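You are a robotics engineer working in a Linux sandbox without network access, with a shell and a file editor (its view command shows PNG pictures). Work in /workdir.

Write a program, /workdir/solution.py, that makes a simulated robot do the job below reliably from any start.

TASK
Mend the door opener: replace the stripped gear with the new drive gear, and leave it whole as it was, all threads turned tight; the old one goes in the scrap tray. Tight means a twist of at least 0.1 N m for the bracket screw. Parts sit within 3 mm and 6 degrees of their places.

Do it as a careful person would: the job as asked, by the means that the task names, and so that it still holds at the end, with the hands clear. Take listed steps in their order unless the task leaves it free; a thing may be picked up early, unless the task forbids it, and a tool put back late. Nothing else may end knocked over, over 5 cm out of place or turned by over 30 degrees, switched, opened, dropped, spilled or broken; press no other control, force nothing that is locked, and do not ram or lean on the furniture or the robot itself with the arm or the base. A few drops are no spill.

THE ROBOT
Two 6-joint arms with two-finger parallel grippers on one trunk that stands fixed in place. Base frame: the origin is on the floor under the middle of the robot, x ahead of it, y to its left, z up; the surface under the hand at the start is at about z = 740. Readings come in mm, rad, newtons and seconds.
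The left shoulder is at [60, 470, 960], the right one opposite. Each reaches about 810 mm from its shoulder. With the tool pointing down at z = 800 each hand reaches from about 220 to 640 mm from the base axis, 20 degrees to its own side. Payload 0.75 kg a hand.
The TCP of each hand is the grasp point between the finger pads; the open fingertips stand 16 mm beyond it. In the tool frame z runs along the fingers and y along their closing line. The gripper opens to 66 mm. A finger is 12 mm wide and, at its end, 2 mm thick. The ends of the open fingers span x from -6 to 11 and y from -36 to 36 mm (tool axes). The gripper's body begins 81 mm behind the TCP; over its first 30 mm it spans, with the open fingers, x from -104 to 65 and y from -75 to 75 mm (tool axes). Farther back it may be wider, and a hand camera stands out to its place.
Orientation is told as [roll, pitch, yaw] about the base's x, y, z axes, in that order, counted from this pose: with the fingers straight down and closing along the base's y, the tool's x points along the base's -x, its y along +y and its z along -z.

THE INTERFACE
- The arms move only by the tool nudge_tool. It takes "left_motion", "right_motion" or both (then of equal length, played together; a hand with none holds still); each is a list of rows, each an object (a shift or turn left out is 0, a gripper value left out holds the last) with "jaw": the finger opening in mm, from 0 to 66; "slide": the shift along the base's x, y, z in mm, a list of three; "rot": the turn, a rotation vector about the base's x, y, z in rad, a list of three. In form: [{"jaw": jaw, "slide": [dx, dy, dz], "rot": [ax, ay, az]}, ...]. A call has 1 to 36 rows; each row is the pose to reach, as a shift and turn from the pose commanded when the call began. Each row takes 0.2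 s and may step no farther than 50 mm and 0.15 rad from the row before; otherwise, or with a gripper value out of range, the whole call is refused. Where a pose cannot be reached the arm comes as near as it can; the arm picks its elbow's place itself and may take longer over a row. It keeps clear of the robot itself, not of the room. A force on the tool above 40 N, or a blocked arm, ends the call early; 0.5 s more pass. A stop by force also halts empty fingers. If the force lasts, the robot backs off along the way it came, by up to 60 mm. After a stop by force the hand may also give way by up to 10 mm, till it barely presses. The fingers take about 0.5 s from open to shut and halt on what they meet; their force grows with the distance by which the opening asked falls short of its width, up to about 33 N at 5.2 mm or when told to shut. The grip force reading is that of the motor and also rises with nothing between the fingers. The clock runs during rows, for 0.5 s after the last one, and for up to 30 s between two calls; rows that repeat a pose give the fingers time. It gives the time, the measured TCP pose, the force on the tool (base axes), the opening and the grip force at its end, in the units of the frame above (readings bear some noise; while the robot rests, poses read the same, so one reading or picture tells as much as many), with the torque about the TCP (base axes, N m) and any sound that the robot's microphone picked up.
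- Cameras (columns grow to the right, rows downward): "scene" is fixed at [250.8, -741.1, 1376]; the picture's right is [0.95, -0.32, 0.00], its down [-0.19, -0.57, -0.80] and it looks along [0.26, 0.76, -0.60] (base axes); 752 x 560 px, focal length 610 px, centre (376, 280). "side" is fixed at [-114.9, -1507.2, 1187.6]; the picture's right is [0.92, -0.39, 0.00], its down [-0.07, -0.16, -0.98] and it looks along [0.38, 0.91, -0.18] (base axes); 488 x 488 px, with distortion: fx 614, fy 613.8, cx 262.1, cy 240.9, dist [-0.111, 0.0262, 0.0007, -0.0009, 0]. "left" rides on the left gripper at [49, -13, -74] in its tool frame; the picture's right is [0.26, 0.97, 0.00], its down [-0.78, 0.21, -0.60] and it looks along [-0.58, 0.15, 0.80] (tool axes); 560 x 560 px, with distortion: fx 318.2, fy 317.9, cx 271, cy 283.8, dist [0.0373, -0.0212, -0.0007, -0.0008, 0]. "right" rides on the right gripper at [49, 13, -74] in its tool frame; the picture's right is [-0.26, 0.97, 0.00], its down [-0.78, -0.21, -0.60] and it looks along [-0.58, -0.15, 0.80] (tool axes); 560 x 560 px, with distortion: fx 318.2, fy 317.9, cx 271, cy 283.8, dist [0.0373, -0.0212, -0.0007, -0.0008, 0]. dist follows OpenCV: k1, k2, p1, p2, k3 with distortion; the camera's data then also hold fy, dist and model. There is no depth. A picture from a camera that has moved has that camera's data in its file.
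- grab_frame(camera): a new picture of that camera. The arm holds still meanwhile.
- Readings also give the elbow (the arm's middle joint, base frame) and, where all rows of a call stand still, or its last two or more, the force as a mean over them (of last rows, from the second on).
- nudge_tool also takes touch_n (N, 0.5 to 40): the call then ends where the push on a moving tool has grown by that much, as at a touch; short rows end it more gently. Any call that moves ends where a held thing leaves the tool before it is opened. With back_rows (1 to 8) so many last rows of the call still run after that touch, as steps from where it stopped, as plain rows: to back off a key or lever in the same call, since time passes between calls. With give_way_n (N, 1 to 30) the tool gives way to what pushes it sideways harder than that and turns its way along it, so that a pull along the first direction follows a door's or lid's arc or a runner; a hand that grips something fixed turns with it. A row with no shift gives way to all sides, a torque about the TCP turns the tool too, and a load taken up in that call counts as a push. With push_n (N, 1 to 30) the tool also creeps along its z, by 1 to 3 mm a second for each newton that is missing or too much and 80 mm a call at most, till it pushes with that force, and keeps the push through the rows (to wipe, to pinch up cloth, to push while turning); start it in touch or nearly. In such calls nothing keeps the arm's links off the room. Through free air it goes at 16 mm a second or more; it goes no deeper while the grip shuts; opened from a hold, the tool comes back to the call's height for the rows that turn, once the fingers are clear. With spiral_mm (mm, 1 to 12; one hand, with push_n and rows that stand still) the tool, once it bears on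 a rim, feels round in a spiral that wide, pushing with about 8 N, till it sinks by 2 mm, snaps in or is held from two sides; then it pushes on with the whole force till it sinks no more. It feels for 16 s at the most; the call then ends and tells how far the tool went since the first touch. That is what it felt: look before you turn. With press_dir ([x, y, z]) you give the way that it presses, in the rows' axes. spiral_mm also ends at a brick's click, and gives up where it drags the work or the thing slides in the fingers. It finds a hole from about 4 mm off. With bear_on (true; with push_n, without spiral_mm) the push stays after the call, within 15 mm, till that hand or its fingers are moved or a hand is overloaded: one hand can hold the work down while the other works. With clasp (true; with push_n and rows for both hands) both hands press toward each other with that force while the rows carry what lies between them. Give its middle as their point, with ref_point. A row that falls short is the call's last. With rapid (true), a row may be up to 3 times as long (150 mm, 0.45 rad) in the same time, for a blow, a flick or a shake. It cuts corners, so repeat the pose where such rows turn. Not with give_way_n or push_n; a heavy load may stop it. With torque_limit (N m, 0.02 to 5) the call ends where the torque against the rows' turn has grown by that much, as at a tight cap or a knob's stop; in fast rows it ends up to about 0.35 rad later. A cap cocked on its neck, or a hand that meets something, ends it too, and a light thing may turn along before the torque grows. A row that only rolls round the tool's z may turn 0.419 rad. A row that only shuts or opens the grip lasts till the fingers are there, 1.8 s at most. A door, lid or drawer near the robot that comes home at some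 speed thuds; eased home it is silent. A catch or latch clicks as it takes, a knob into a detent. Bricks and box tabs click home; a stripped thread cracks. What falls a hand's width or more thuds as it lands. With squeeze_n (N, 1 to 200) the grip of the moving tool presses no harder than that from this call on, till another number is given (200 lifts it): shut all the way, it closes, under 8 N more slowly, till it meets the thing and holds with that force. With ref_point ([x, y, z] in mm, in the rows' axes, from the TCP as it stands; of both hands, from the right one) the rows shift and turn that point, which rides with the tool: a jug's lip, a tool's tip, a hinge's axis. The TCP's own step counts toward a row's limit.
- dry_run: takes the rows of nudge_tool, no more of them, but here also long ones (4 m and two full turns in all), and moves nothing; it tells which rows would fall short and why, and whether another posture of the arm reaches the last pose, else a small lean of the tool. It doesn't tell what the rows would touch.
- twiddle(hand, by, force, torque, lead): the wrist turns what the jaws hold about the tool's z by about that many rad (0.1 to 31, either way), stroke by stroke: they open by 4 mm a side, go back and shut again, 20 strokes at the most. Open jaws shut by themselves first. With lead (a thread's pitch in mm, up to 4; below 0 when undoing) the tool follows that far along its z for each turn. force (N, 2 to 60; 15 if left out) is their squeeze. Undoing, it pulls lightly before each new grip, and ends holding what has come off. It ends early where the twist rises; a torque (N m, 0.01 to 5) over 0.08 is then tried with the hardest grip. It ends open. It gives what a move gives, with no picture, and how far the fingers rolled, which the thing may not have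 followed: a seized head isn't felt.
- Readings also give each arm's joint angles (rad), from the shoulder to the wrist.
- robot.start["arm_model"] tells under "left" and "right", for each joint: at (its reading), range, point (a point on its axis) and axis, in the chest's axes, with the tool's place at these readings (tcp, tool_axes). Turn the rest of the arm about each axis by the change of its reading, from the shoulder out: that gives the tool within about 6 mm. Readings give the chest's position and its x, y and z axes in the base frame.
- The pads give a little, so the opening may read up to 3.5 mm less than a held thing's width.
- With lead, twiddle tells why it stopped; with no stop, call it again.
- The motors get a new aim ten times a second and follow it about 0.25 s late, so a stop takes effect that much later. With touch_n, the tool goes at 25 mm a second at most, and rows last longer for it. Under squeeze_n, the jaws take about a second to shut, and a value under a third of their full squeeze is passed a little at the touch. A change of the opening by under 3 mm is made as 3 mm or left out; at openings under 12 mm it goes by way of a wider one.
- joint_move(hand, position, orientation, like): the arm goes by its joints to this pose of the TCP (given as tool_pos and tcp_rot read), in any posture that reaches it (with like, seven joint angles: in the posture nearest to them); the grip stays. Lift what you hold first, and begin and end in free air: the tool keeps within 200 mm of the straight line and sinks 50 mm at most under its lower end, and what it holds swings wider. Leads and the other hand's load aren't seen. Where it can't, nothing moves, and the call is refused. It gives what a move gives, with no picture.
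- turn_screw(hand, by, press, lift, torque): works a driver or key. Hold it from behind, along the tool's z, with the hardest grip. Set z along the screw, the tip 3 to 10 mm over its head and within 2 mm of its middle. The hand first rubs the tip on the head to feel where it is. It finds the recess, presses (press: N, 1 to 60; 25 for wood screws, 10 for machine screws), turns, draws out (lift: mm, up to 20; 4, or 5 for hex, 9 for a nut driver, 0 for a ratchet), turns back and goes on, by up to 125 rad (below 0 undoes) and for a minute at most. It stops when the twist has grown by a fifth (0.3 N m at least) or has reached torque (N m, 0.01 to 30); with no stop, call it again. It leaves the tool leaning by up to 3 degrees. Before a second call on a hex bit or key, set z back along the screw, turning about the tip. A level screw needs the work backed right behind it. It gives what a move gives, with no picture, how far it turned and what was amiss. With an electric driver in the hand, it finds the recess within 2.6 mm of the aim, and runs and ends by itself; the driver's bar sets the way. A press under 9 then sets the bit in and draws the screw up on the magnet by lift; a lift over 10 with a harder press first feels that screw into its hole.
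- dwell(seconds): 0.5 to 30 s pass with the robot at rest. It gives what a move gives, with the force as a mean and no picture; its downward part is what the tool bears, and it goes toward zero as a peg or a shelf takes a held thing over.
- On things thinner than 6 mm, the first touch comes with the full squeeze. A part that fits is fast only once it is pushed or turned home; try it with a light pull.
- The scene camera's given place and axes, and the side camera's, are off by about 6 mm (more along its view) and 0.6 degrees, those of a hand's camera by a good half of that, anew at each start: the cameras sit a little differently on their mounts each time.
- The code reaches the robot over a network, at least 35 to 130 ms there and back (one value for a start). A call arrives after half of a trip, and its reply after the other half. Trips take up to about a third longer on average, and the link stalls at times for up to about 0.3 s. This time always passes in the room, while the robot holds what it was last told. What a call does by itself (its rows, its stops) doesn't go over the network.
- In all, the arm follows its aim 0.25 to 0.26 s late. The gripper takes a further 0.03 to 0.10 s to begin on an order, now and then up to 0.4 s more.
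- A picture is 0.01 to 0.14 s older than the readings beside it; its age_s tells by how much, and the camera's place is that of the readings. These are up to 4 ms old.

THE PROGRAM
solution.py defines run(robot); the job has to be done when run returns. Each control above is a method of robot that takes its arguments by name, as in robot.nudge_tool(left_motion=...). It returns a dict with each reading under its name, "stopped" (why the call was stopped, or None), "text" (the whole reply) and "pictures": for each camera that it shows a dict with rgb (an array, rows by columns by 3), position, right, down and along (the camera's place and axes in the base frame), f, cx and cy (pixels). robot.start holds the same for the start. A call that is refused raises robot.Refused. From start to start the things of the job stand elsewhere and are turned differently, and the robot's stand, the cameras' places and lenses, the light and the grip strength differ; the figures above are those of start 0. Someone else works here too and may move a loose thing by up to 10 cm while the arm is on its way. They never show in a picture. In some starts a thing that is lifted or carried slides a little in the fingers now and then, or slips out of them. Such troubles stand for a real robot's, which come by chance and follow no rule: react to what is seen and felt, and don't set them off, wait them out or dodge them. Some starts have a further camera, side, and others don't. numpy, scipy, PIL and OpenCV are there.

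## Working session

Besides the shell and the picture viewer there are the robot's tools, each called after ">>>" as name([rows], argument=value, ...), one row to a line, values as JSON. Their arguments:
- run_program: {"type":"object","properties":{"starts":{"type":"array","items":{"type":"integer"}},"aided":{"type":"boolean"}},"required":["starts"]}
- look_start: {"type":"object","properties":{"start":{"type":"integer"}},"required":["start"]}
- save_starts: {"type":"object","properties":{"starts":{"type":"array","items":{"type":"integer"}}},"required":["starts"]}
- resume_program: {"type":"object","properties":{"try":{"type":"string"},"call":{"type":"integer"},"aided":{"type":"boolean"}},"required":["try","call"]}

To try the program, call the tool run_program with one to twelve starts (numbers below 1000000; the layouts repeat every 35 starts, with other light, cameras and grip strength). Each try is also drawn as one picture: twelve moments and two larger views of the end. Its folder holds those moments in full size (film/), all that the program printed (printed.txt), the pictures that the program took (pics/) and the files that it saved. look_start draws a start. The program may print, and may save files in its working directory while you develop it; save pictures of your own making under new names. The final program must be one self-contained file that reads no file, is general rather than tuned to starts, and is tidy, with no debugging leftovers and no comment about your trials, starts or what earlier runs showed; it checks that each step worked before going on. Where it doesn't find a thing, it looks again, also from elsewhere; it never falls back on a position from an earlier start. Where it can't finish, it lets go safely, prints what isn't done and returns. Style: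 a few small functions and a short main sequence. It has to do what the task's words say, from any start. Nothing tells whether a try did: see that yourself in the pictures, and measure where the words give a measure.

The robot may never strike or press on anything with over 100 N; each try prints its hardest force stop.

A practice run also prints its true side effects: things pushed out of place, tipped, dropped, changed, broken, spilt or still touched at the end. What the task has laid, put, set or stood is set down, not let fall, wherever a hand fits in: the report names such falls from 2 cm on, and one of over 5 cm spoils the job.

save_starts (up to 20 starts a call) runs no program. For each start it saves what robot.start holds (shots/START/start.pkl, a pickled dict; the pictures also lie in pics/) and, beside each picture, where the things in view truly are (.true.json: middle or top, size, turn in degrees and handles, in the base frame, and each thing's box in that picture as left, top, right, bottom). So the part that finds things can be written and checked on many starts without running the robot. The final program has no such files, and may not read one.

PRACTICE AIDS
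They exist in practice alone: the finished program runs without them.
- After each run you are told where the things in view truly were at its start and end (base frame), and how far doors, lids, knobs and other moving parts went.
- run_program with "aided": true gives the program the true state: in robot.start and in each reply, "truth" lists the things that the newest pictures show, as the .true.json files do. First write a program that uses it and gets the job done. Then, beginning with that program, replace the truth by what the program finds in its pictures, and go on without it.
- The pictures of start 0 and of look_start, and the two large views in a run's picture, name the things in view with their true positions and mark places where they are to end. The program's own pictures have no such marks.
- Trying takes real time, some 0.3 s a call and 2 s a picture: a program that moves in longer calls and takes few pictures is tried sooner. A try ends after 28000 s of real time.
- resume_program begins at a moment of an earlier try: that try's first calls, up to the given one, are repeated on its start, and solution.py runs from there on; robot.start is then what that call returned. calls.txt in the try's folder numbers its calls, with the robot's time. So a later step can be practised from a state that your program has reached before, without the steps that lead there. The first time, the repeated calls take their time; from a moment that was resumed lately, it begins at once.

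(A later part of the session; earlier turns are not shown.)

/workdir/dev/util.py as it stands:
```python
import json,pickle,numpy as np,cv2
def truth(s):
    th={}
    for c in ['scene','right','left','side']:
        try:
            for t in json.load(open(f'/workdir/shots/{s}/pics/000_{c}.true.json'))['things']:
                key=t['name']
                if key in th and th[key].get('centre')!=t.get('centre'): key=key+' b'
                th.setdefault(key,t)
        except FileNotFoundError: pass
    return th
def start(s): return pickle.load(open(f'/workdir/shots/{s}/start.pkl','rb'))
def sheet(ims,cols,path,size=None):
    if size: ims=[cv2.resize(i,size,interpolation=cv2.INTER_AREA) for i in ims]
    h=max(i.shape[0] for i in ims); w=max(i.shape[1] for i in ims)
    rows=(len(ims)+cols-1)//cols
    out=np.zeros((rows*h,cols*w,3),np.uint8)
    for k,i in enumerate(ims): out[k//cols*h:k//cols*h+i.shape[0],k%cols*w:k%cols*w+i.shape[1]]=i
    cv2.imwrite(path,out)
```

>>> run_program(starts=[362,363,364,365,366,367,368,369,370,371,372,373], aided=true)

```text
start 362: the program ran to its end; ended at 186 s after 131 calls; force stops 0; side effects: none; picture: runs/080_start362/film.png
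truly, at the start (base frame, mm): new drive gear middle [508.0, 221.0, 755.0], turned 101.0 degrees; bearing bracket middle [350.0, 60.0, 818.0], turned -90.0 degrees; chain sprocket middle [350.0, 60.0, 833.0], turned -90.0 degrees; bracket screw middle [350.0, 118.0, 811.0], turned -90.0 degrees; bracket screw middle [350.0, 2.0, 811.0], turned -90.0 degrees; shaft cap middle [350.0, 60.0, 851.0], turned -90.0 degrees; stripped gear middle [350.0, 60.0, 789.0], turned -90.0 degrees; scrap tray inside top [496.0, -139.0, 744.0], turned -2.0 degrees; cross screwdriver middle [341.0, -289.0, 848.0], turned -120.0 degrees; screw block middle [352.0, -227.0, 775.0], turned -102.0 degrees; scrap tray middle [496.0, -139.0, 754.0], turned -92.0 degrees; leaflet middle [714.0, 93.0, 873.0], turned -80.0 degrees
truly, at the end (base frame, mm): new drive gear middle [508.0, 221.0, 755.0], turned 101.0 degrees; bearing bracket middle [350.0, 60.0, 818.0], turned -90.0 degrees; chain sprocket middle [351.0, 157.0, 774.0], turned 21.0 degrees; bracket screw middle [350.0, 118.0, 811.0], turned -90.0 degrees; bracket screw middle [350.0, 2.0, 811.0], turned -90.0 degrees; shaft cap middle [260.0, -74.0, 748.0], turned -66.0 degrees; stripped gear middle [350.0, 60.0, 789.0], turned -90.0 degrees; scrap tray inside top [496.0, -139.0, 744.0], turned -2.0 degrees; cross screwdriver middle [341.0, -289.0, 848.0], turned -120.0 degrees; screw block middle [352.0, -227.0, 775.0], turned -102.0 degrees; scrap tray middle [496.0, -139.0, 754.0], turned -92.0 degrees
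<run_path>.Failed: the sprocket was not found
 131   186 ## FAILED in 2

start 363: the program ran to its end; ended at 1515 s after 923 calls; force stops 2, the hardest at 40 N; side effects: none; picture: runs/080_start363/film.png
truly, at the start (base frame, mm): new drive gear middle [551.0, 277.0, 755.0], turned 89.0 degrees; bearing bracket middle [350.0, 60.0, 818.0], turned -90.0 degrees; chain sprocket middle [350.0, 60.0, 833.0], turned -90.0 degrees; bracket screw middle [350.0, 118.0, 811.0], turned -90.0 degrees; bracket screw middle [350.0, 2.0, 811.0], turned -90.0 degrees; shaft cap middle [350.0, 60.0, 851.0], turned -90.0 degrees; stripped gear middle [350.0, 60.0, 789.0], turned -90.0 degrees; scrap tray inside top [476.0, -155.0, 744.0], turned -33.0 degrees; cross screwdriver middle [334.0, -264.0, 848.0], turned -98.0 degrees; screw block middle [320.0, -202.0, 775.0], turned -80.0 degrees; scrap tray middle [476.0, -155.0, 754.0], turned -123.0 degrees
truly, at the end (base frame, mm): new drive gear middle [350.0, 59.0, 789.0], turned 31.0 degrees; bearing bracket middle [349.0, 60.0, 818.0], turned -89.0 degrees; chain sprocket middle [350.0, 60.0, 833.0], turned -92.0 degrees; bracket screw middle [350.0, 118.0, 811.0], turned -139.0 degrees; bracket screw middle [350.0, 2.0, 811.0], turned -113.0 degrees; shaft cap middle [350.0, 60.0, 851.0], turned -90.0 degrees; stripped gear middle [480.0, -152.0, 759.0], turned -129.0 degrees; scrap tray inside top [476.0, -155.0, 744.0], turned -33.0 degrees; cross screwdriver middle [332.0, -268.0, 848.0], turned -23.0 degrees; screw block middle [321.0, -202.0, 775.0], turned -80.0 degrees; scrap tray middle [476.0, -155.0, 754.0], turned -123.0 degrees
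 923  1514 ## end 17 cpu 41.56

start 364: the program ran to its end; ended at 1516 s after 930 calls; force stops 0; side effects: none; picture: runs/080_start364/film.png
truly, at the start (base frame, mm): new drive gear middle [644.0, 134.0, 755.0], turned 132.0 degrees; bearing bracket middle [450.0, 60.0, 818.0], turned -90.0 degrees; chain sprocket middle [450.0, 60.0, 833.0], turned -90.0 degrees; bracket screw middle [450.0, 118.0, 811.0], turned -90.0 degrees; bracket screw middle [450.0, 2.0, 811.0], turned -90.0 degrees; shaft cap middle [450.0, 60.0, 851.0], turned -90.0 degrees; stripped gear middle [450.0, 60.0, 789.0], turned -90.0 degrees; scrap tray inside top [632.0, -132.0, 744.0], turned -12.0 degrees; cross screwdriver middle [331.0, -310.0, 848.0], turned -109.0 degrees; screw block middle [329.0, -247.0, 775.0], turned -91.0 degrees; scrap tray middle [632.0, -132.0, 754.0], turned -102.0 degrees
truly, at the end (base frame, mm): new drive gear middle [450.0, 60.0, 789.0], turned 117.0 degrees; bearing bracket middle [450.0, 61.0, 818.0], turned -91.0 degrees; chain sprocket middle [450.0, 60.0, 833.0], turned -82.0 degrees; bracket screw middle [450.0, 118.0, 811.0], turned -157.0 degrees; bracket screw middle [450.0, 2.0, 811.0], turned -26.0 degrees; shaft cap middle [450.0, 60.0, 851.0], turned -86.0 degrees; stripped gear middle [635.0, -131.0, 759.0], turned -112.0 degrees; scrap tray inside top [632.0, -132.0, 744.0], turned -12.0 degrees; cross screwdriver middle [330.0, -310.0, 848.0], turned -102.0 degrees; screw block middle [329.0, -247.0, 775.0], turned -91.0 degrees
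 930  1516 ## end 17 cpu 40.75

start 365: the program ran to its end; ended at 1406 s after 888 calls; force stops 0; side effects: none; picture: runs/080_start365/film.png
truly, at the start (base frame, mm): new drive gear middle [464.0, 322.0, 755.0], turned -63.0 degrees; bearing bracket middle [400.0, 60.0, 818.0], turned -90.0 degrees; chain sprocket middle [400.0, 60.0, 833.0], turned -90.0 degrees; bracket screw middle [400.0, 118.0, 811.0], turned -90.0 degrees; bracket screw middle [400.0, 2.0, 811.0], turned -90.0 degrees; shaft cap middle [400.0, 60.0, 851.0], turned -90.0 degrees; stripped gear middle [400.0, 60.0, 789.0], turned -90.0 degrees; scrap tray inside top [529.0, -180.0, 744.0], turned 1.0 degrees; cross screwdriver middle [404.0, -317.0, 848.0], turned -94.0 degrees; screw block middle [386.0, -256.0, 775.0], turned -76.0 degrees; scrap tray middle [529.0, -180.0, 754.0], turned -89.0 degrees; leaflet middle [742.0, -42.0, 873.0], turned -87.0 degrees
truly, at the end (base frame, mm): new drive gear middle [400.0, 60.0, 789.0], turned -94.0 degrees; bearing bracket middle [400.0, 60.0, 818.0], turned -91.0 degrees; chain sprocket middle [400.0, 60.0, 833.0], turned -88.0 degrees; bracket screw middle [400.0, 118.0, 811.0], turned -128.0 degrees; bracket screw middle [400.0, 2.0, 811.0], turned -145.0 degrees; shaft cap middle [400.0, 60.0, 851.0], turned -109.0 degrees; stripped gear middle [528.0, -170.0, 759.0], turned -102.0 degrees; scrap tray inside top [529.0, -180.0, 744.0], turned 1.0 degrees; cross screwdriver middle [395.0, -322.0, 848.0], turned -56.0 degrees; screw block middle [383.0, -259.0, 775.0], turned -78.0 degrees; scrap tray middle [529.0, -180.0, 754.0], turned -89.0 degrees
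 888  1406 ## end 17 cpu 34.21

start 366: the program ran to its end; ended at 1416 s after 876 calls; force stops 0; side effects: none; picture: runs/080_start366/film.png
truly, at the start (base frame, mm): new drive gear middle [462.0, 263.0, 755.0], turned -57.0 degrees; bearing bracket middle [400.0, 10.0, 818.0], turned -90.0 degrees; chain sprocket middle [400.0, 10.0, 833.0], turned -90.0 degrees; bracket screw middle [400.0, 68.0, 811.0], turned -90.0 degrees; bracket screw middle [400.0, -48.0, 811.0], turned -90.0 degrees; shaft cap middle [400.0, 10.0, 851.0], turned -90.0 degrees; stripped gear middle [400.0, 10.0, 789.0], turned -90.0 degrees; scrap tray inside top [435.0, -196.0, 744.0], turned 2.0 degrees; cross screwdriver middle [327.0, -304.0, 848.0], turned -99.0 degrees; screw block middle [313.0, -242.0, 775.0], turned -81.0 degrees; scrap tray middle [435.0, -196.0, 754.0], turned -88.0 degrees
truly, at the end (base frame, mm): new drive gear middle [400.0, 10.0, 789.0], turned -82.0 degrees; bearing bracket middle [400.0, 9.0, 818.0], turned -91.0 degrees; chain sprocket middle [400.0, 10.0, 833.0], turned -92.0 degrees; bracket screw middle [400.0, 68.0, 811.0], turned 174.0 degrees; bracket screw middle [400.0, -48.0, 811.0], turned -121.0 degrees; shaft cap middle [400.0, 10.0, 851.0], turned -91.0 degrees; stripped gear middle [438.0, -191.0, 759.0], turned -131.0 degrees; scrap tray inside top [435.0, -195.0, 744.0], turned 2.0 degrees; cross screwdriver middle [330.0, -305.0, 848.0], turned -119.0 degrees; screw block middle [315.0, -242.0, 775.0], turned -80.0 degrees; scrap tray middle [435.0, -195.0, 754.0], turned -88.0 degrees
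 876  1416 ## end 17 cpu 36.26

start 367: the program ran to its end; ended at 1485 s after 918 calls; force stops 0; side effects: none; picture: runs/080_start367/film.png
truly, at the start (base frame, mm): new drive gear middle [431.0, 427.0, 755.0], turned 90.0 degrees; bearing bracket middle [400.0, 60.0, 818.0], turned -90.0 degrees; chain sprocket middle [400.0, 60.0, 833.0], turned -90.0 degrees; bracket screw middle [400.0, 118.0, 811.0], turned -90.0 degrees; bracket screw middle [400.0, 2.0, 811.0], turned -90.0 degrees; shaft cap middle [400.0, 60.0, 851.0], turned -90.0 degrees; stripped gear middle [400.0, 60.0, 789.0], turned -90.0 degrees; scrap tray inside top [552.0, -148.0, 744.0], turned -28.0 degrees; cross screwdriver middle [362.0, -322.0, 848.0], turned -135.0 degrees; screw block middle [388.0, -264.0, 775.0], turned -117.0 degrees; scrap tray middle [552.0, -148.0, 754.0], turned -118.0 degrees
truly, at the end (base frame, mm): new drive gear middle [400.0, 60.0, 789.0], turned 10.0 degrees; bearing bracket middle [400.0, 61.0, 818.0], turned -91.0 degrees; chain sprocket middle [400.0, 60.0, 833.0], turned -88.0 degrees; bracket screw middle [400.0, 118.0, 811.0], turned -143.0 degrees; bracket screw middle [400.0, 2.0, 811.0], turned -113.0 degrees; shaft cap middle [400.0, 60.0, 851.0], turned -88.0 degrees; stripped gear middle [554.0, -138.0, 759.0], turned -95.0 degrees; scrap tray inside top [552.0, -148.0, 744.0], turned -28.0 degrees; cross screwdriver middle [358.0, -323.0, 848.0], turned -27.0 degrees; screw block middle [390.0, -264.0, 775.0], turned -117.0 degrees
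 918  1485 ## end 17 cpu 33.56

start 368: the program ran to its end; ended at 1547 s after 928 calls; force stops 1, the hardest at 46 N; side effects: none; picture: runs/080_start368/film.png
truly, at the start (base frame, mm): new drive gear middle [447.0, 272.0, 755.0], turned 172.0 degrees; bearing bracket middle [400.0, 10.0, 818.0], turned -90.0 degrees; chain sprocket middle [400.0, 10.0, 833.0], turned -90.0 degrees; bracket screw middle [400.0, 68.0, 811.0], turned -90.0 degrees; bracket screw middle [400.0, -48.0, 811.0], turned -90.0 degrees; shaft cap middle [400.0, 10.0, 851.0], turned -90.0 degrees; stripped gear middle [400.0, 10.0, 789.0], turned -90.0 degrees; scrap tray inside top [581.0, -247.0, 744.0], turned -28.0 degrees; cross screwdriver middle [325.0, -353.0, 848.0], turned -127.0 degrees; screw block middle [343.0, -293.0, 775.0], turned -109.0 degrees; scrap tray middle [581.0, -247.0, 754.0], turned -118.0 degrees
truly, at the end (base frame, mm): new drive gear middle [400.0, 10.0, 789.0], turned 146.0 degrees; bearing bracket middle [400.0, 10.0, 818.0], turned -91.0 degrees; chain sprocket middle [400.0, 10.0, 833.0], turned -106.0 degrees; bracket screw middle [400.0, 68.0, 811.0], turned -140.0 degrees; bracket screw middle [400.0, -48.0, 811.0], turned -114.0 degrees; shaft cap middle [400.0, 10.0, 851.0], turned -90.0 degrees; stripped gear middle [568.0, -249.0, 759.0], turned -164.0 degrees; scrap tray inside top [581.0, -247.0, 744.0], turned -28.0 degrees; cross screwdriver middle [330.0, -353.0, 848.0], turned -143.0 degrees; screw block middle [346.0, -292.0, 775.0], turned -108.0 degrees; scrap tray middle [581.0, -247.0, 754.0], turned -118.0 degrees
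 928  1547 ## end 17 cpu 42.54

start 369: the program ran to its end; ended at 1039 s after 620 calls; force stops 0; side effects: none; picture: runs/080_start369/film.png
truly, at the start (base frame, mm): new drive gear middle [603.0, 188.0, 755.0], turned 148.0 degrees; bearing bracket middle [450.0, 60.0, 818.0], turned -90.0 degrees; chain sprocket middle [450.0, 60.0, 833.0], turned -90.0 degrees; bracket screw middle [450.0, 118.0, 811.0], turned -90.0 degrees; bracket screw middle [450.0, 2.0, 811.0], turned -90.0 degrees; shaft cap middle [450.0, 60.0, 851.0], turned -90.0 degrees; stripped gear middle [450.0, 60.0, 789.0], turned -90.0 degrees; scrap tray inside top [586.0, -123.0, 744.0], turned -8.0 degrees; cross screwdriver middle [447.0, -215.0, 848.0], turned -94.0 degrees; screw block middle [428.0, -154.0, 775.0], turned -76.0 degrees; scrap tray middle [586.0, -123.0, 754.0], turned -98.0 degrees
truly, at the end (base frame, mm): new drive gear middle [450.0, 60.0, 789.0], turned 107.0 degrees; bearing bracket middle [450.0, 60.0, 818.0], turned -89.0 degrees; chain sprocket middle [297.0, -16.0, 748.0], turned -104.0 degrees; bracket screw middle [447.0, 118.0, 817.0], turned -103.0 degrees; bracket screw middle [453.0, 1.0, 817.0], turned -109.0 degrees; shaft cap middle [333.0, 58.0, 748.0], turned -99.0 degrees; stripped gear middle [589.0, -119.0, 759.0], turned -83.0 degrees; scrap tray inside top [586.0, -123.0, 744.0], turned -8.0 degrees; screw block middle [428.0, -154.0, 775.0], turned -76.0 degrees; scrap tray middle [586.0, -123.0, 754.0], turned -98.0 degrees; cross screwdriver middle [447.0, -215.0, 848.0], turned -94.0 degrees; leaflet middle [774.0, 34.0, 873.0], turned -92.0 degrees
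<run_path>.Failed: a screw is not in its hole
 620  1039 ## FAILED in 9

start 370: the program ran to its end; ended at 1035 s after 666 calls; force stops 0; side effects: none; picture: runs/080_start370/film.png
truly, at the start (base frame, mm): new drive gear middle [594.0, 290.0, 755.0], turned 73.0 degrees; bearing bracket middle [450.0, -40.0, 818.0], turned -90.0 degrees; chain sprocket middle [450.0, -40.0, 833.0], turned -90.0 degrees; bracket screw middle [450.0, 18.0, 811.0], turned -90.0 degrees; bracket screw middle [450.0, -98.0, 811.0], turned -90.0 degrees; shaft cap middle [450.0, -40.0, 851.0], turned -90.0 degrees; stripped gear middle [450.0, -40.0, 789.0], turned -90.0 degrees; scrap tray inside top [498.0, -275.0, 744.0], turned -14.0 degrees; cross screwdriver middle [356.0, -325.0, 848.0], turned -99.0 degrees; screw block middle [343.0, -264.0, 775.0], turned -81.0 degrees; scrap tray middle [498.0, -275.0, 754.0], turned -104.0 degrees
truly, at the end (base frame, mm): new drive gear middle [450.0, -40.0, 789.0], turned 46.0 degrees; bearing bracket middle [451.0, -40.0, 810.0], turned -90.0 degrees; chain sprocket middle [297.0, 24.0, 748.0], turned -74.0 degrees; bracket screw middle [298.0, -152.0, 744.0], turned 149.0 degrees; bracket screw middle [384.0, -177.0, 744.0], turned -79.0 degrees; shaft cap middle [336.0, -36.0, 748.0], turned -81.0 degrees; stripped gear middle [499.0, -272.0, 759.0], turned -155.0 degrees; scrap tray inside top [498.0, -275.0, 744.0], turned -14.0 degrees; scrap tray middle [498.0, -275.0, 754.0], turned -104.0 degrees; screw block middle [340.0, -267.0, 775.0], turned -79.0 degrees; cross screwdriver middle [356.0, -329.0, 848.0], turned -106.0 degrees; leaflet middle [797.0, -26.0, 873.0], turned -88.0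 degrees
<run_path>.Failed: a screw is not in its hole
 666  1035 ## FAILED in 9

start 371: the program ran to its end; ended at 2141 s after 1325 calls; force stops 0; side effects: opn cap is still touched; picture: runs/080_start371/film.png
truly, at the start (base frame, mm): new drive gear middle [539.0, 358.0, 755.0], turned -81.0 degrees; bearing bracket middle [400.0, 10.0, 818.0], turned -90.0 degrees; chain sprocket middle [400.0, 10.0, 833.0], turned -90.0 degrees; bracket screw middle [400.0, 68.0, 811.0], turned -90.0 degrees; bracket screw middle [400.0, -48.0, 811.0], turned -90.0 degrees; shaft cap middle [400.0, 10.0, 851.0], turned -90.0 degrees; stripped gear middle [400.0, 10.0, 789.0], turned -90.0 degrees; scrap tray inside top [523.0, -210.0, 744.0], turned 20.0 degrees; cross screwdriver middle [318.0, -380.0, 848.0], turned -126.0 degrees; screw block middle [335.0, -319.0, 775.0], turned -108.0 degrees; scrap tray middle [523.0, -210.0, 754.0], turned -70.0 degrees
truly, at the end (base frame, mm): new drive gear middle [400.0, 9.0, 789.0], turned -62.0 degrees; bearing bracket middle [400.0, 10.0, 818.0], turned -91.0 degrees; chain sprocket middle [400.0, 10.0, 833.0], turned -97.0 degrees; bracket screw middle [400.0, 68.0, 811.0], turned -132.0 degrees; bracket screw middle [400.0, -48.0, 811.0], turned -138.0 degrees; shaft cap middle [403.0, 6.0, 882.0], turned -171.0 degrees; stripped gear middle [519.0, -206.0, 759.0], turned -157.0 degrees; scrap tray inside top [523.0, -210.0, 744.0], turned 20.0 degrees; cross screwdriver middle [316.0, -384.0, 848.0], turned -156.0 degrees; screw block middle [335.0, -319.0, 775.0], turned -108.0 degrees; scrap tray middle [523.0, -210.0, 754.0], turned -70.0 degrees; leaflet middle [748.0, -14.0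, 873.0], turned -91.0 degrees
<run_path>.Failed: the shaft cap does not go down
1325  2141 ## FAILED in 15

start 372: the program ran to its end; ended at 1442 s after 886 calls; force stops 0; side effects: none; picture: runs/080_start372/film.png
truly, at the start (base frame, mm): new drive gear middle [487.0, 181.0, 755.0], turned -106.0 degrees; bearing bracket middle [450.0, -140.0, 818.0], turned -90.0 degrees; chain sprocket middle [450.0, -140.0, 833.0], turned -90.0 degrees; bracket screw middle [450.0, -82.0, 811.0], turned -90.0 degrees; bracket screw middle [450.0, -198.0, 811.0], turned -90.0 degrees; shaft cap middle [450.0, -140.0, 851.0], turned -90.0 degrees; stripped gear middle [450.0, -140.0, 789.0], turned -90.0 degrees; scrap tray inside top [562.0, -351.0, 744.0], turned -17.0 degrees; cross screwdriver middle [384.0, -501.0, 848.0], turned -78.0 degrees; screw block middle [349.0, -447.0, 775.0], turned -60.0 degrees; scrap tray middle [562.0, -351.0, 754.0], turned -107.0 degrees
truly, at the end (base frame, mm): new drive gear middle [450.0, -140.0, 789.0], turned 165.0 degrees; bearing bracket middle [450.0, -140.0, 818.0], turned -91.0 degrees; chain sprocket middle [450.0, -140.0, 833.0], turned -91.0 degrees; bracket screw middle [450.0, -82.0, 811.0], turned -101.0 degrees; bracket screw middle [450.0, -198.0, 811.0], turned -135.0 degrees; shaft cap middle [450.0, -140.0, 851.0], turned -91.0 degrees; stripped gear middle [568.0, -348.0, 759.0], turned -77.0 degrees; scrap tray inside top [562.0, -351.0, 744.0], turned -17.0 degrees; cross screwdriver middle [378.0, -503.0, 848.0], turned -34.0 degrees; screw block middle [350.0, -447.0, 775.0], turned -60.0 degrees; scrap tray middle [562.0, -351.0, 754.0], turned -107.0 degrees
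 886  1442 ## end 17 cpu 39.12

start 373: the program ran to its end; ended at 1496 s after 874 calls; force stops 1, the hardest at 40 N; side effects: none; picture: runs/080_start373/film.png
truly, at the start (base frame, mm): new drive gear middle [505.0, 149.0, 755.0], turned 157.0 degrees; bearing bracket middle [350.0, -40.0, 818.0], turned -90.0 degrees; chain sprocket middle [350.0, -40.0, 833.0], turned -90.0 degrees; bracket screw middle [350.0, 18.0, 811.0], turned -90.0 degrees; bracket screw middle [350.0, -98.0, 811.0], turned -90.0 degrees; shaft cap middle [350.0, -40.0, 851.0], turned -90.0 degrees; stripped gear middle [350.0, -40.0, 789.0], turned -90.0 degrees; scrap tray inside top [496.0, -286.0, 744.0], turned -14.0 degrees; cross screwdriver middle [325.0, -303.0, 848.0], turned -111.0 degrees; screw block middle [325.0, -240.0, 775.0], turned -93.0 degrees; scrap tray middle [496.0, -286.0, 754.0], turned -104.0 degrees; leaflet middle [709.0, -2.0, 873.0], turned -87.0 degrees
truly, at the end (base frame, mm): new drive gear middle [350.0, -41.0, 789.0], turned 111.0 degrees; bearing bracket middle [350.0, -41.0, 818.0], turned -89.0 degrees; chain sprocket middle [350.0, -39.0, 833.0], turned -87.0 degrees; bracket screw middle [350.0, 18.0, 811.0], turned -150.0 degrees; bracket screw middle [350.0, -98.0, 811.0], turned -169.0 degrees; shaft cap middle [350.0, -40.0, 851.0], turned -88.0 degrees; stripped gear middle [495.0, -281.0, 759.0], turned -142.0 degrees; scrap tray inside top [496.0, -286.0, 744.0], turned -14.0 degrees; cross screwdriver middle [326.0, -304.0, 848.0], turned -141.0 degrees; screw block middle [325.0, -240.0, 775.0], turned -93.0 degrees; scrap tray middle [496.0, -286.0, 754.0], turned -104.0 degrees
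 874  1496 ## end 17 cpu 40.13
```

```bash
cd /workdir/dev; python3 sm.py 80; cat /workdir/runs/080_start362/say.txt | tail -60 | cut -c1-200
```

```text
080_start362 ## FAILED in rocks  sweeps 0
    [2] 57 SLIP; [2] 58 the left arm was stopped on its way; [2]  Failed: the sprocket was not found
080_start363 ## end 17 rocks 6:6 sweeps 2
    [9] 589 FORCE; [10] 704 FORCE; [13] 824 the tip of the screwdriver was not seen
080_start364 ## end 17 rocks 7:1 sweeps 2
    [4] 248 SLIP
080_start365 ## end 17 rocks 6:1 13:2 sweeps 2
080_start366 ## end 17 rocks 8:1 sweeps 2
    [5] 310 STOP True [193.02 -68.58 848.2 ] 39.8; [5] 311 the left arm was stopped on its way; [5] 315 STOP True [172.02 -65.31 848.15] 39.8; [5] 316 the left arm was stopped on its way
080_start367 ## end 17 rocks  sweeps 2
080_start368 ## end 17 rocks 5:1 sweeps 2
    [2] 60 the sprocket is not in the hand; [2] 61 FORCE
080_start369 ## FAILED in rocks 6:6 sweeps 0
    [9] 494 a screw is not in its hole x7; [9]  Failed: a screw is not in its hole
080_start370 ## FAILED in rocks  sweeps 0
    [8] 438 SLIP; [8] 439 the right arm was stopped on its way; [8] 470 the bracket has moved; [9] 534 a screw is not in its hole x7; [9]  Failed: a screw is not in its hole
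080_start371 ## FAILED in rocks  sweeps 2
    [4] 313 a screw is not in its hole; [15] 1010 the shaft cap does not go down x7; [15]  Failed: the shaft cap does not go down
080_start372 ## end 17 rocks  sweeps 2
    [7] 375 the new gear has moved
080_start373 ## end 17 rocks  sweeps 2
    [10] 664 FORCE
  81   132   locate right [-0.54 -0.66 -0.61] [0.06 0.13 0.02] 0.99 [1.04 1.07 1.11]
  81   132 find sprocket None 0.00
  83   134 find sprocket [440.47 219.98 821.76] 0.31
  83   134   route right [array([ 329., -131., 1044.]), array([ 330., -130., 1050.])] room 109.54 [array([124.54, 216.89]), array([128.96, 362.41])]
  86   138   locate right [-0.  0.  0.] [0. 0. 0.] 0.00 [1.65 1.89 2.27]
  86   138 find sprocket None 0.00
  88   139 find sprocket [440.61 220.31 822.02] 0.29
  88   139   route right [array([ 329., -130., 1052.]), array([ 300., -400., 1060.])] room 71.08 [array([130.61, 359.93]), array([112.16, 604.29])]
  89   142   route left [array([ 297.,  401., 1065.]), array([ 330.,  260., 1050.])] room 187.22 [array([238.11, 607.04]), array([202.22, 430.34])]
  92   146   locate left [0.87 0.29 0.25] [-0.13 -0.19  0.1 ] 0.97 [0.79 0.54 0.6 ]
  92   146 find sprocket [689.85 226.71 739.65] 0.30
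  94   147 find sprocket [440.43 219.83 821.77] 0.31
  94   147   route left [array([ 332.,  260., 1047.]), array([ 330.,  260., 1050.])] room 183.54 [array([198.54, 431.32]), array([201.78, 611.64])]
  97   151   locate left [-0.38 -0.25 -0.44] [ 0.04  0.08 -0.07] 0.99 [0.98 0.8  1.13]
  97   151 find sprocket [705.95 228.47 739.1 ] 0.33
  99   153 find sprocket [440.5  220.28 821.61] 0.32
  99   153   route left [array([ 328.,  260., 1054.]), array([ 300.,  400., 1060.])] room 190.49 [array([205.49, 610.18]), array([235.38, 604.18])]
 100   155   route right [array([ 297., -401., 1064.]), array([ 330., -260., 1050.])] room 66.00 [array([116.39, 604.83]), array([ 81.  , 430.62])]
 103   159   locate right [-0.81  0.08 -0.26] [-0.02  0.03  0.06] 0.95 [1.82 1.37 2.11]
 103   159 find sprocket None 0.00
 105   160 find sprocket [440.49 219.73 821.6 ] 0.30
 105   160   route right [array([ 329., -259., 1045.]), array([ 330., -260., 1050.])] room 61.58 [array([ 76.58, 434.21]), array([ 80.93, 611.97])]
 108   164   locate right [-0.  0.  0.] [0. 0. 0.] 0.00 [2.08 1.98 3.2 ]
 108   164 find sprocket [762.67 125.81 740.54] 0.39
 110   166 find sprocket [416.77 193.19 739.95] 0.30
 110   166   route right [array([ 329., -259., 1053.]), array([ 300., -400., 1060.])] room 68.89 [array([ 83.89, 609.77]), array([112.16, 604.29])]
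 111   168   route left [array([ 301.,  401., 1059.]), array([ 330.,  400., 1050.])] room 215.04 [array([234.66, 605.48]), array([230.04, 568.63])]
 114   170   locate left [-0.21 -0.7   0.18] [-0.01 -0.01 -0.19] 0.63 [1.66 0.99 1.24]
 114   170 find sprocket [336.02 177.65 740.39] 0.10
 116   172 find sprocket [440.49 220.23 821.78] 0.32
 116   172   route left [array([ 329.,  400., 1048.]), array([ 330.,  400., 1050.])] room 213.63 [array([228.63, 570.53]), array([229.66, 774.67])]
 119   176   locate left [-0.  0.  0.] [0. 0. 0.] 0.00 [1.88 1.36 2.47]
 119   176 find sprocket None 0.00
 121   177 find sprocket [417.13 194.41 739.98] 0.29
 121   177   route right [array([ 301., -400., 1061.]), array([ 330., -400., 1050.])] room 85.29 [array([112.53, 601.58]), array([100.29, 568.73])]
 124   180   locate right [-0.  0.  0.] [0. 0. 0.] 0.00 [3.41 2.58 3.07]
 124   180 find sprocket [ 378.33 -232.66  759.48] 0.24
 126   181 find sprocket [440.65 220.07 821.81] 0.28
 126   181   route right [array([ 331., -400., 1045.]), array([ 330., -400., 1050.])] room 81.24 [array([ 96.24, 572.04]), array([ 99.78, 774.79])]
 129   185   locate right [-0.  0.  0.] [0. 0. 0.] 0.00 [3.59 2.45 4.84]
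 129   185 find sprocket None 0.00
 131   186 find sprocket [440.51 220.11 821.66] 0.30
 131   186 Traceback (most recent call last):
  File "solution.py", line 1523, in run
    attempt(bench, action, *args)
    ~~~~~~~^^^^^^^^^^^^^^^^^^^^^^
  File "solution.py", line 1394, in attempt
    recover(bench)
    ~~~~~~~^^^^^^^
  File "solution.py", line 1116, in recover
    track(arm, part)
    ~~~~~^^^^^^^^^^^
  File "solution.py", line 1100, in track
    bench.find(part, heights=LEDGES)
    ~~~~~~~~~~^^^^^^^^^^^^^^^^^^^^^^
  File "solution.py", line 837, in find
    raise Failed(f'the {thing.name} was not found')
<run_path>.Failed: the sprocket was not found

 131   186 ## FAILED in 2
```

```bash
cd /workdir/dev; grep -n "" /workdir/runs/080_start371/say.txt | sed -n '/## 15/,$p' | cut -d: -f2- | grep -v "locate\|route" | head -90 | cut -c1-190
```

```text
 953  1536 ## 15 put the cap back
 953  1536 choose shaft cap left cost 5.23 tilt 0.00 [269.   8. 739.] 0.35 17 [386.   3. 842.] -0.00 62
 959  1543 spot shaft cap [-0.59  1.35  0.8 ] [ -0.05  -0.03 -90.  ] 1.00
 959  1543    * shaft cap [285.0, 16.0, 748.0] -101.00 0
 965  1551 pinched shaft cap [ 0.37 -0.71  0.29] 23.0 [ 3.1 -6.9  3. ]
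 966  1553    ease [ -0.09   0.88 -20.19] [ 1.  -1.7 -3.8]
 967  1555    ease [-1.14  2.66 -9.54] [ 0.4  0.  -4.2]
 968  1556    ease [-0.64  1.8   0.92] [ 2.1 -1.9 -3.8]
 969  1560 peek [ 32.56 -54.5    5.3 ] -0.87
 975  1565 in hand shaft cap [-0.02 -0.04  0.36] [-0.01  0.2  -0.  ] 1.00 at [385.41   4.89 869.75] 23.0
 975  1565    * shaft cap [400.0, 11.0, 879.0] -110.00 1
 976  1566     land [ 0.58  0.58 17.75]
 977  1567     land [ 1.05 -1.03 14.88]
 978  1569     land [-0.72  0.7  16.31]
 979  1570     land [-0.5   0.52 14.11]
 980  1571     land [-0.04  0.03 10.1 ]
 981  1572     land [-0.84  0.03  5.25]
 982  1573     land [-0.78  0.51  3.74]
 983  1574     land [-0.33  0.61  3.81]
 984  1576     land [-0.32  0.51  3.82]
 985  1577     land [-0.22  0.41  3.72]
 986  1578     landed [ 1.65 -2.04 -0.19] [0.2 0.6 2.1] 9
 987  1584    seek [ 1.81 -2.81  2.51] [ 3.5 -4.5  3.3]  it sank and bears again, or is held from two sides; the comm None
1009  1601 pressed [  9.93 -13.96 -19.05] [ 5.2 -7.2 27.4]
1009  1601    * shaft cap [411.0, -5.0, 841.0] -141.00 80
1010  1604 MISSED the shaft cap does not go down
1013  1608 choose shaft cap left cost 4.75 tilt 0.00 [386.   3. 842.] -0.00 62
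1014  1612 peek [ 68.39 -55.33  -0.86] -0.83
1020  1618 in hand shaft cap [-0.6   0.02 -0.38] [-0.  -0.1  0. ] 0.29 at [385.22   4.19 868.03] 21.8
1020  1618    * shaft cap [400.0, 11.0, 885.0] -135.00 55
1022  1620     land [ 0.48 -0.88 16.86]
1023  1621     land [-0.44 -0.34 16.59]
1024  1622     land [-1.09  1.56 12.37]
1025  1624     land [-1.05  1.89  8.07]
1026  1625     land [-0.76  0.94  5.39]
1027  1626     land [ 0.96 -1.05  0.47]
1028  1627     land [ 0.19 -0.1   1.38]
1029  1629     landed [ 0.43 -0.32  1.17] [ 1.1 -1.1  0.3] 6
1030  1636    seek [ 5.38 -5.74 -2.56] [ 5.2 -7.2  5.5]  it sank and bears again, or is held from two sides; the comm None
1050  1652 pressed [ 11.28 -14.86 -18.94] [ 2.5 -5.2 28.2]
1050  1652    * shaft cap [413.0, -8.0, 841.0] -139.00 72
1051  1655 MISSED the shaft cap does not go down
1054  1659 choose shaft cap left cost 4.75 tilt 0.00 [386.   3. 842.] -0.00 62
1055  1663 peek [31.12 55.25  2.19] -0.80
1060  1668 in hand shaft cap [ 0.49 -0.    0.15] [-0.    0.11 -0.  ] 0.06 at [385.38   3.76 869.14] 21.8
1060  1668    * shaft cap [401.0, 8.0, 885.0] -142.00 77
1060  1668     land [-1.89  0.61 14.8 ]
1061  1669     land [-1.42  0.3  12.59]
1062  1670     land [-0.33  0.51  7.04]
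1063  1671     land [-0.25 -0.22  6.66]
1064  1672     land [ 0.21 -1.14  6.37]
1065  1674     land [-0.59  0.57  3.76]
1066  1675     land [-0.37  0.77  2.74]
1067  1676     land [-0.4   0.62  0.86]
1068  1677     land [-0.23  0.49  1.18]
1069  1678     land [ 0.22 -0.89 -0.8 ]
1070  1680     land [-0.68 -0.05 -0.69]
1071  1681     land [-0.62  0.01 -0.59]
1072  1682     land [-0.21  0.12 -0.51]
1073  1684     landed [ 1.14 -1.62 -0.72] [ 1.6 -1.7  2.4] 12
1074  1703    seek [12.79 -5.01 -5.21] [ 5.7 -9.1  5.2]  it sank and bears again, or is held from two sides; the comm None
1093  1717 pressed [ 15.95 -13.55 -19.45] [-0.8 -0.9 28.8]
1093  1717    * shaft cap [418.0, -7.0, 840.0] -146.00 90
1094  1720 MISSED the shaft cap does not go down
1097  1724 free spot shaft cap 9.78 [270.  20. 740.]
1097  1724 choose shaft cap left cost 0.00 tilt 0.00 [270.  20. 740.] 0.00 18
1100  1730 in hand shaft cap [0.3  0.03 0.18] [ 0.   -0.03  0.  ] 0.06 at [269.    17.39 770.39] 21.8
1100  1730    * shaft cap [286.0, 20.0, 787.0] -151.00 76
1102  1733    ease [ 1.06 -1.33 18.22] [ 0.9 -0.7  2.5]
1103  1735    ease [ 0.9  -0.68  5.27] [ 0.9 -1.   1.8]
1104  1736    ease [ 0.44  0.23 -2.52] [-1.6  2.6  3.7]
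1105  1737 pressed [ 0.48 -0.01 -2.62] [-3.5  8.5  8.6]
1105  1737    * shaft cap [288.0, 23.0, 754.0] -151.00 77
1109  1742 spot shaft cap [-0.06 -7.83  1.41] [ 0.01 -0.01 -0.  ] 0.54
1109  1742    * shaft cap [286.0, 18.0, 751.0] -155.00 90
1109  1742 choose shaft cap left cost 4.75 tilt 0.00 [270.  12. 741.] -0.00 15 [386.   3. 842.] -0.00 62
1113  1745 spot shaft cap [-0.95  0.79  2.2 ] [ 0.03 -0.   -0.  ] 0.50
1113  1745    * shaft cap [286.0, 18.0, 751.0] -155.00 90
1117  1751 pinched shaft cap [ 1.06 -1.03  0.27] 22.8 [ 2.1 -3.5  0.2]
1118  1753    ease [  1.07  -0.8  -18.49] [ 2.  -3.4 -4.6]
1119  1755    ease [ 0.32  0.38 -4.64] [ 0.  -0.8 -4.9]
1120  1757    ease [0.53 0.35 2.42] [ 0.8 -0.7 -4.6]
1121  1760 peek [ 70.75 -78.44  -1.26] -0.76
1127  1765 in hand shaft cap [-1.91 -0.06 -0.25] [ 0.   -0.49 -0.  ] 0.59 at [386.65   2.83 869.92] 22.8
1127  1765    * shaft cap [401.0, 9.0, 880.0] -146.00 91
1127  1765     land [ 2.09  0.08 15.42]
1128  1767     land [ 1.53  0.18 14.24]
1129  1768     land [-0.43  1.24  9.39]
1130  1769     land [-0.01  0.83  6.49]
1131  1770     land [-0.11  0.72  5.  ]
```

```bash
cd /workdir/dev; sed -n '/## 8/,$p' /workdir/runs/080_start369/say.txt | grep -v "locate\|route" | head -70 | cut -c1-190; cat v2.py g2.py nt.py
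```

```text
 416   722 ## 8 put the bracket back
 416   722 choose bracket left cost 4.07 tilt 0.00 [280. -27. 756.] -0.00 30 [436.  46. 812.] -0.72 30
 422   730 spot bracket [0.69 0.1  0.22] [0.24 0.   0.12] 0.96
 422   730    * bearing bracket [297.0, -16.0, 763.0] -66.00 0
 422   730    * bracket screw [274.0, 38.0, 756.0] -88.00 0
 422   730    * bracket screw [320.0, -70.0, 756.0] -90.00 0
 428   738 pinched bracket [0.4  0.19 0.13] 40.0 [ 0.6 -1.4  0.2]
 429   740    ease [ -0.51   1.58 -23.61] [-0.4 -0.9 -3.8]
 430   742    ease [ -0.19   0.75 -14.07] [ 2.7 -5.8 -6.3]
 431   744    ease [-1.46  3.06 -7.23] [ 1.  -0.8 -6.4]
 432   746    ease [-1.33  2.85 -4.12] [ 0.7 -1.7 -5.9]
 434   753 peek [71.94 53.37  2.7 ] -0.53
 439   758 in hand bracket [-0.24  0.53 -0.01] [-0.02 -5.42 -0.05] 0.26 at [436.65  47.37 874.72] 39.6
 439   758    * bearing bracket [451.0, 63.0, 870.0] -90.00 1
 439   758    * bracket screw [452.0, 121.0, 864.0] -113.00 1
 439   758    * bracket screw [450.0, 5.0, 862.0] -114.00 1
 440   759     land [ 0.52 -0.57 18.92]
 441   760     land [-0.21  0.33 14.13]
 442   761     land [-1.27  1.17 14.65]
 443   763     land [-1.13  0.8  11.77]
 444   764     land [ 0.01 -0.36  8.85]
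 445   765     land [-0.24 -0.59  6.55]
 446   766     land [-0.21 -0.91  6.16]
 447   768     land [-0.24 -1.04  6.06]
 448   769     land [-0.55 -1.51  5.21]
 449   770     land [-0.75 -1.55  3.21]
 450   771     land [-0.83 -1.48  3.13]
 451   773     land [-0.86 -1.54  3.05]
 452   774     land [-0.95 -1.53  3.06]
 453   775     land [-1.04 -1.15  2.9 ]
 454   776     land [-0.96 -1.28  2.76]
 455   778     land [-0.94 -1.15  2.26]
 456   779     land [-1.03 -1.05  2.24]
 457   780     land [-0.95 -1.1   2.24]
 458   781     land [-1.09 -1.    1.44]
 459   783     land [-1.17 -0.86  1.38]
 460   784     land [-1.11 -0.8   1.35]
 461   786     landed [-1.04 -0.61  0.85] [-2.2 -2.2  0.9] 20
 462   808    seek [-0.88 -1.48  7.75] [  6.2 -11.1  11.4]  None
 464   827    seek [-1.29 -1.8   6.79] [12.4 -8.7  9.7]  None
 466   845    seek [-1.44 -1.45  6.54] [ 7.1 -1.8  6.5]  None
 470   849 pressed [-0.92 -1.83  6.63] [ 1.8 -3.1  9.8]
 470   849    * bearing bracket [450.0, 60.0, 819.0] -89.00 5
 470   849    * bracket screw [445.0, 118.0, 819.0] -102.00 47
 470   849    * bracket screw [455.0, 2.0, 819.0] -104.00 32
 474   854 spot on shaft bracket [ 0.27 -0.61 -0.36] [-0.08  0.06  1.42] 0.96
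 474   854    * bearing bracket [450.0, 60.0, 818.0] -89.00 0
 474   854    * bracket screw [446.0, 118.0, 818.0] -103.00 39
 474   854    * bracket screw [454.0, 2.0, 817.0] -103.00 36
 474   854 ## 9 run in the right screw
 485   872   head [-0.   -0.    2.96] 0.06 True
 485   872    * bracket screw [446.0, 118.0, 818.0] -103.00 39
 485   872    * bracket screw [454.0, 2.0, 817.0] -103.00 36
 488   875   head [ 0.01 -0.57  4.19] 0.19 True
 488   875    * bracket screw [446.0, 118.0, 818.0] -103.00 39
 488   875    * bracket screw [454.0, 2.0, 817.0] -103.00 36
 491   878   head [0.24 0.06 5.03] 0.25 True
 491   878    * bracket screw [446.0, 118.0, 818.0] -103.00 39
 491   878    * bracket screw [454.0, 2.0, 817.0] -103.00 36
 494   881   head [0.24 0.06 5.03] 0.00 True
 494   881    * bracket screw [447.0, 118.0, 817.0] -103.00 36
 494   881    * bracket screw [454.0, 2.0, 817.0] -104.00 37
 494   881 MISSED a screw is not in its hole
 506   898   head [0.   0.01 3.11] 0.06 True
 506   898    * bracket screw [447.0, 118.0, 817.0] -103.00 36
 506   898    * bracket screw [453.0, 1.0, 817.0] -109.00 35
 509   902   head [ 0.25 -0.52  4.41] 0.12 True
 509   902    * bracket screw [447.0, 118.0, 817.0] -103.00 36
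 509   902    * bracket screw [453.0, 1.0, 817.0] -109.00 35
 512   904   head [0.15 0.07 4.28] 0.18 True
"""v2.py run:start:call ... whole pictures with all known outlines"""
from nt import *
ims=[]; th=make_things(); cache={}
for a in sys.argv[1:]:
    r,s,n=map(int,a.split(':')); d=rundir(r,s)
    cache[d]=load(d,range(n,n+12))
    v=[v for v in cache[d] if v.n>=n][0]; im=bgr(v)
    for k,(T,held) in v.things.items():
        if T is None and held is not None and v.tool is not None: T=v.tool@held
        if T is not None and th[k].edges is not None: draw(v,th[k].edges[::2],T,im,(0,255,0) if k!='opener' else (255,255,0))
    ims.append(label(cv2.resize(im,(480,480*im.shape[0]//im.shape[1]),interpolation=cv2.INTER_AREA),f'{s}:{v.n}'))
sheet(ims,min(len(ims),4),'/workdir/dev/a.png')
from nt import *
th=make_things(); ims=[]
for a in sys.argv[2:]:
    r,s,n=map(int,a.split(':')); v=[v for v in load(rundir(r,s),range(n,n+12)) if v.n>=n][0]; t=th[sys.argv[1]]
    T0=v.things[sys.argv[1]][0]; T,g=t.search(v,T0[2,3],T0,130); print(a,g,gap_to(T0,T)[:3])
    c=v.project(T[:3,3]).astype(int); h=int(abs(v.project(apply(T,np.array(t.hull)*1.25))-c).max()); k=400/(2*h)
    im=cv2.resize(bgr(v),None,fx=k,fy=k,interpolation=cv2.INTER_CUBIC); im=draw(v,t.edges,T,im,k=k)
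    im=cv2.getRectSubPix(im,(400,400),tuple(map(float,c*k))); ims.append(label(im,a+' %.2f'%g))
sheet(ims,min(len(ims),3),'/workdir/dev/a.png')
import pickle,glob,sys
exec(''.join(open(f).read()+'\n' for f in sorted(glob.glob('/workdir/dev/p/[a-y]_*.py'))))
from util import sheet,truth,start
np.set_printoptions(precision=2,suppress=True,linewidth=220)
def say(*a): pass
def rundirs(r): return sorted(glob.glob(f'/workdir/runs/{r:03d}_*'))
def rundir(r,s=None): return [d for d in rundirs(r) if s is None or d.endswith(f'start{s}')][0]
def load(d,only=None):
    out=[]
    for n in pickle.load(open(d+'/notes.pkl','rb')):
        if only is not None and n['n'] not in only: continue
        p=n['pic']; v=View.__new__(View); im=cv2.imdecode(p['rgb'],1).astype(np.float32); v.rgb=np.dstack([im,1.5*im.max(2)-im.min(2)]); v.img=cv2.GaussianBlur(v.rgb,(0,0),.8)
        v.f,v.c,v.dist,v.T=p['f'],p['c'],p['dist'],p['T']; v.hidden=np.unpackbits(p['hidden'])[:v.rgb[...,0].size].reshape(v.rgb.shape[:2])
        v.n,v.cam,v.tool,v.gap,v.truth,v.things=n['n'],n['cam'],n['tool'],n['gap'],n['truth'],n['things']; out.append(v)
    return out
def bgr(v): return v.rgb.astype(np.uint8)[...,2::-1].copy()
def draw(v,E,T,im=None,col=(0,255,0),k=1):
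    im=bgr(v) if im is None else im
    for u in lay(v,E,T)[1]: cv2.circle(im,tuple(((u+.5)*k).astype(int).clip(-9999,9999)),1,col,-1)
    return im
def label(im,t): cv2.putText(im,str(t),(4,18),0,.6,(255,0,255),2); return im
def top(v,c,z,half,px=400,step=10):
    g=np.linspace(-half,half,px); X,Y=np.meshgrid(g,-g); P=np.stack([X+c[0],Y+c[1],0*X+z],-1); u=v.project(P).astype(np.float32)
    im=cv2.remap(v.rgb,u[...,0],u[...,1],cv2.INTER_CUBIC).clip(0,255).astype(np.uint8)[...,2::-1].copy()
    for a in np.arange(-(half//step)*step,half,step):
        for b in np.arange(-(half//step)*step,half,step):
            cv2.circle(im,(int((a+half)/2/half*(px-1)+.5),int((b+half)/2/half*(px-1)+.5)),2 if a==0 or b==0 else 1,(0,255,0),-1)
    return im
import zlib
def benches(d):
    """per call: a bench with its state"""
    for n,s in sorted(pickle.load(open(d+'/states.pkl','rb')).items()):
        _,_,(things,arms,loads,table,now)=pickle.loads(zlib.decompress(s))
        b=Bench.__new__(Bench); b.things=make_things(); b.__dict__.update(b.things); b.now=now; b.arms=[]
        for k,dd in things.items(): b.things[k].__dict__.update(dd)
        for dd,l in zip(arms,loads):
            a=Arm.__new__(Arm); a.__dict__.update(dd,bench=b,load=b.things[l[0]] if l else None); b.arms.append(a)
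        b.left,b.right=b.arms; b.table=np.unpackbits(table)[:MAP[...,0].size].reshape(MAP.shape[:2]).astype(bool)
        yield n,b
```

```bash
cd /workdir/dev; cat g18.py; python3 g18.py 80 371 974 992 left
```

```text
from nt import *
np.set_printoptions(precision=3,suppress=True,linewidth=200)
r,s,a,b=map(int,sys.argv[1:5]); h=sys.argv[5]
for n,B in benches(rundir(r,s)):
    if a<=n<=b:
        arm=getattr(B,h); q=arm.joints(); qa=arm.joints_at(arm.aim,q)
        print(n,'q',q,'q-aim',q-qa,'stretch true %.0f aim %.0f'%(norm(arm.stretch(arm.true())),norm(arm.stretch(arm.aim))))
print(arm.sag,arm.bias,arm.points,arm.axes,arm.zero)
974 q [ 0.955  0.946  0.614 -0.063  1.597 -0.072] q-aim [-0.001  0.002  0.026 -0.002 -0.009 -0.001] stretch true 586 aim 594
975 q [ 0.955  0.946  0.614 -0.063  1.597 -0.072] q-aim [-0.001  0.002  0.026 -0.002 -0.009 -0.001] stretch true 586 aim 594
976 q [ 0.955  0.949  0.6   -0.061  1.602 -0.072] q-aim [-0.002  0.026  0.003 -0.001  0.011 -0.004] stretch true 588 aim 594
977 q [ 0.955  0.948  0.613 -0.061  1.585 -0.07 ] q-aim [-0.001  0.016  0.02  -0.004 -0.011 -0.001] stretch true 587 aim 594
978 q [ 0.955  0.949  0.606 -0.059  1.6   -0.068] q-aim [-0.001  0.013  0.007 -0.002  0.006 -0.001] stretch true 587 aim 594
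979 q [ 0.955  0.953  0.606 -0.059  1.599 -0.068] q-aim [-0.001  0.008  0.011 -0.002  0.004 -0.001] stretch true 587 aim 594
980 q [ 0.955  0.96   0.604 -0.059  1.593 -0.068] q-aim [-0.001  0.008  0.01  -0.002  0.    -0.001] stretch true 587 aim 594
981 q [ 0.955  0.969  0.604 -0.058  1.592 -0.068] q-aim [-0.001  0.01   0.009  0.    -0.     0.   ] stretch true 587 aim 594
982 q [ 0.955  0.972  0.604 -0.058  1.593 -0.068] q-aim [-0.001  0.012  0.009  0.002  0.002 -0.   ] stretch true 587 aim 594
983 q [ 0.955  0.972  0.602 -0.061  1.592 -0.068] q-aim [-0.     0.011  0.01  -0.001  0.003  0.   ] stretch true 587 aim 594
984 q [ 0.955  0.972  0.602 -0.061  1.592 -0.068] q-aim [-0.     0.012  0.009 -0.001  0.007  0.   ] stretch true 587 aim 594
985 q [ 0.955  0.972  0.602 -0.061  1.592 -0.068] q-aim [-0.     0.013  0.007 -0.001  0.01   0.   ] stretch true 587 aim 594
986 q [ 0.955  0.979  0.602 -0.061  1.573 -0.068] q-aim [-0.001  0.006  0.009  0.    -0.001 -0.001] stretch true 587 aim 594
987 q [ 0.956  0.972  0.651 -0.065  1.524 -0.061] q-aim [ 0.     0.019  0.011  0.     0.    -0.001] stretch true 584 aim 591
988 q [ 0.956  0.972  0.648 -0.065  1.525 -0.061] q-aim [ 0.     0.02   0.007  0.     0.004 -0.001] stretch true 584 aim 591
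989 q [ 0.956  0.972  0.649 -0.065  1.525 -0.061] q-aim [ 0.     0.018  0.001  0.     0.01  -0.001] stretch true 584 aim 590
990 q [ 0.956  0.972  0.649 -0.065  1.522 -0.061] q-aim [ 0.     0.017 -0.006 -0.001  0.017 -0.003] stretch true 584 aim 590
991 q [ 0.956  0.97   0.653 -0.065  1.518 -0.061] q-aim [ 0.     0.014 -0.01  -0.001  0.022 -0.003] stretch true 584 aim 589
992 q [ 0.956  0.962  0.668 -0.065  1.506 -0.059] q-aim [ 0.     0.006 -0.004 -0.     0.019 -0.002] stretch true 583 aim 589
[ 0.     0.019  0.011  0.     0.    -0.001] [ -0.028  -0.004   0.012   0.061  -0.019   0.034 -19.251  -6.89    2.015] [[  60.2  470.   912.2]
 [  60.2  470.   960.2]
 [ 130.5  384.6 1245.4]
 [ 255.8  232.2 1278. ]
 [ 318.5  156.  1294.3]
 [ 317.1  157.3 1189.6]] [[ 0.     0.    -1.   ]
 [ 0.772  0.635  0.   ]
 [ 0.772  0.635  0.   ]
 [-0.627  0.762 -0.163]
 [ 0.773  0.635 -0.002]
 [ 0.013 -0.013  1.   ]] [0.882 0.174 1.233 0.002 1.753 0.879]
```

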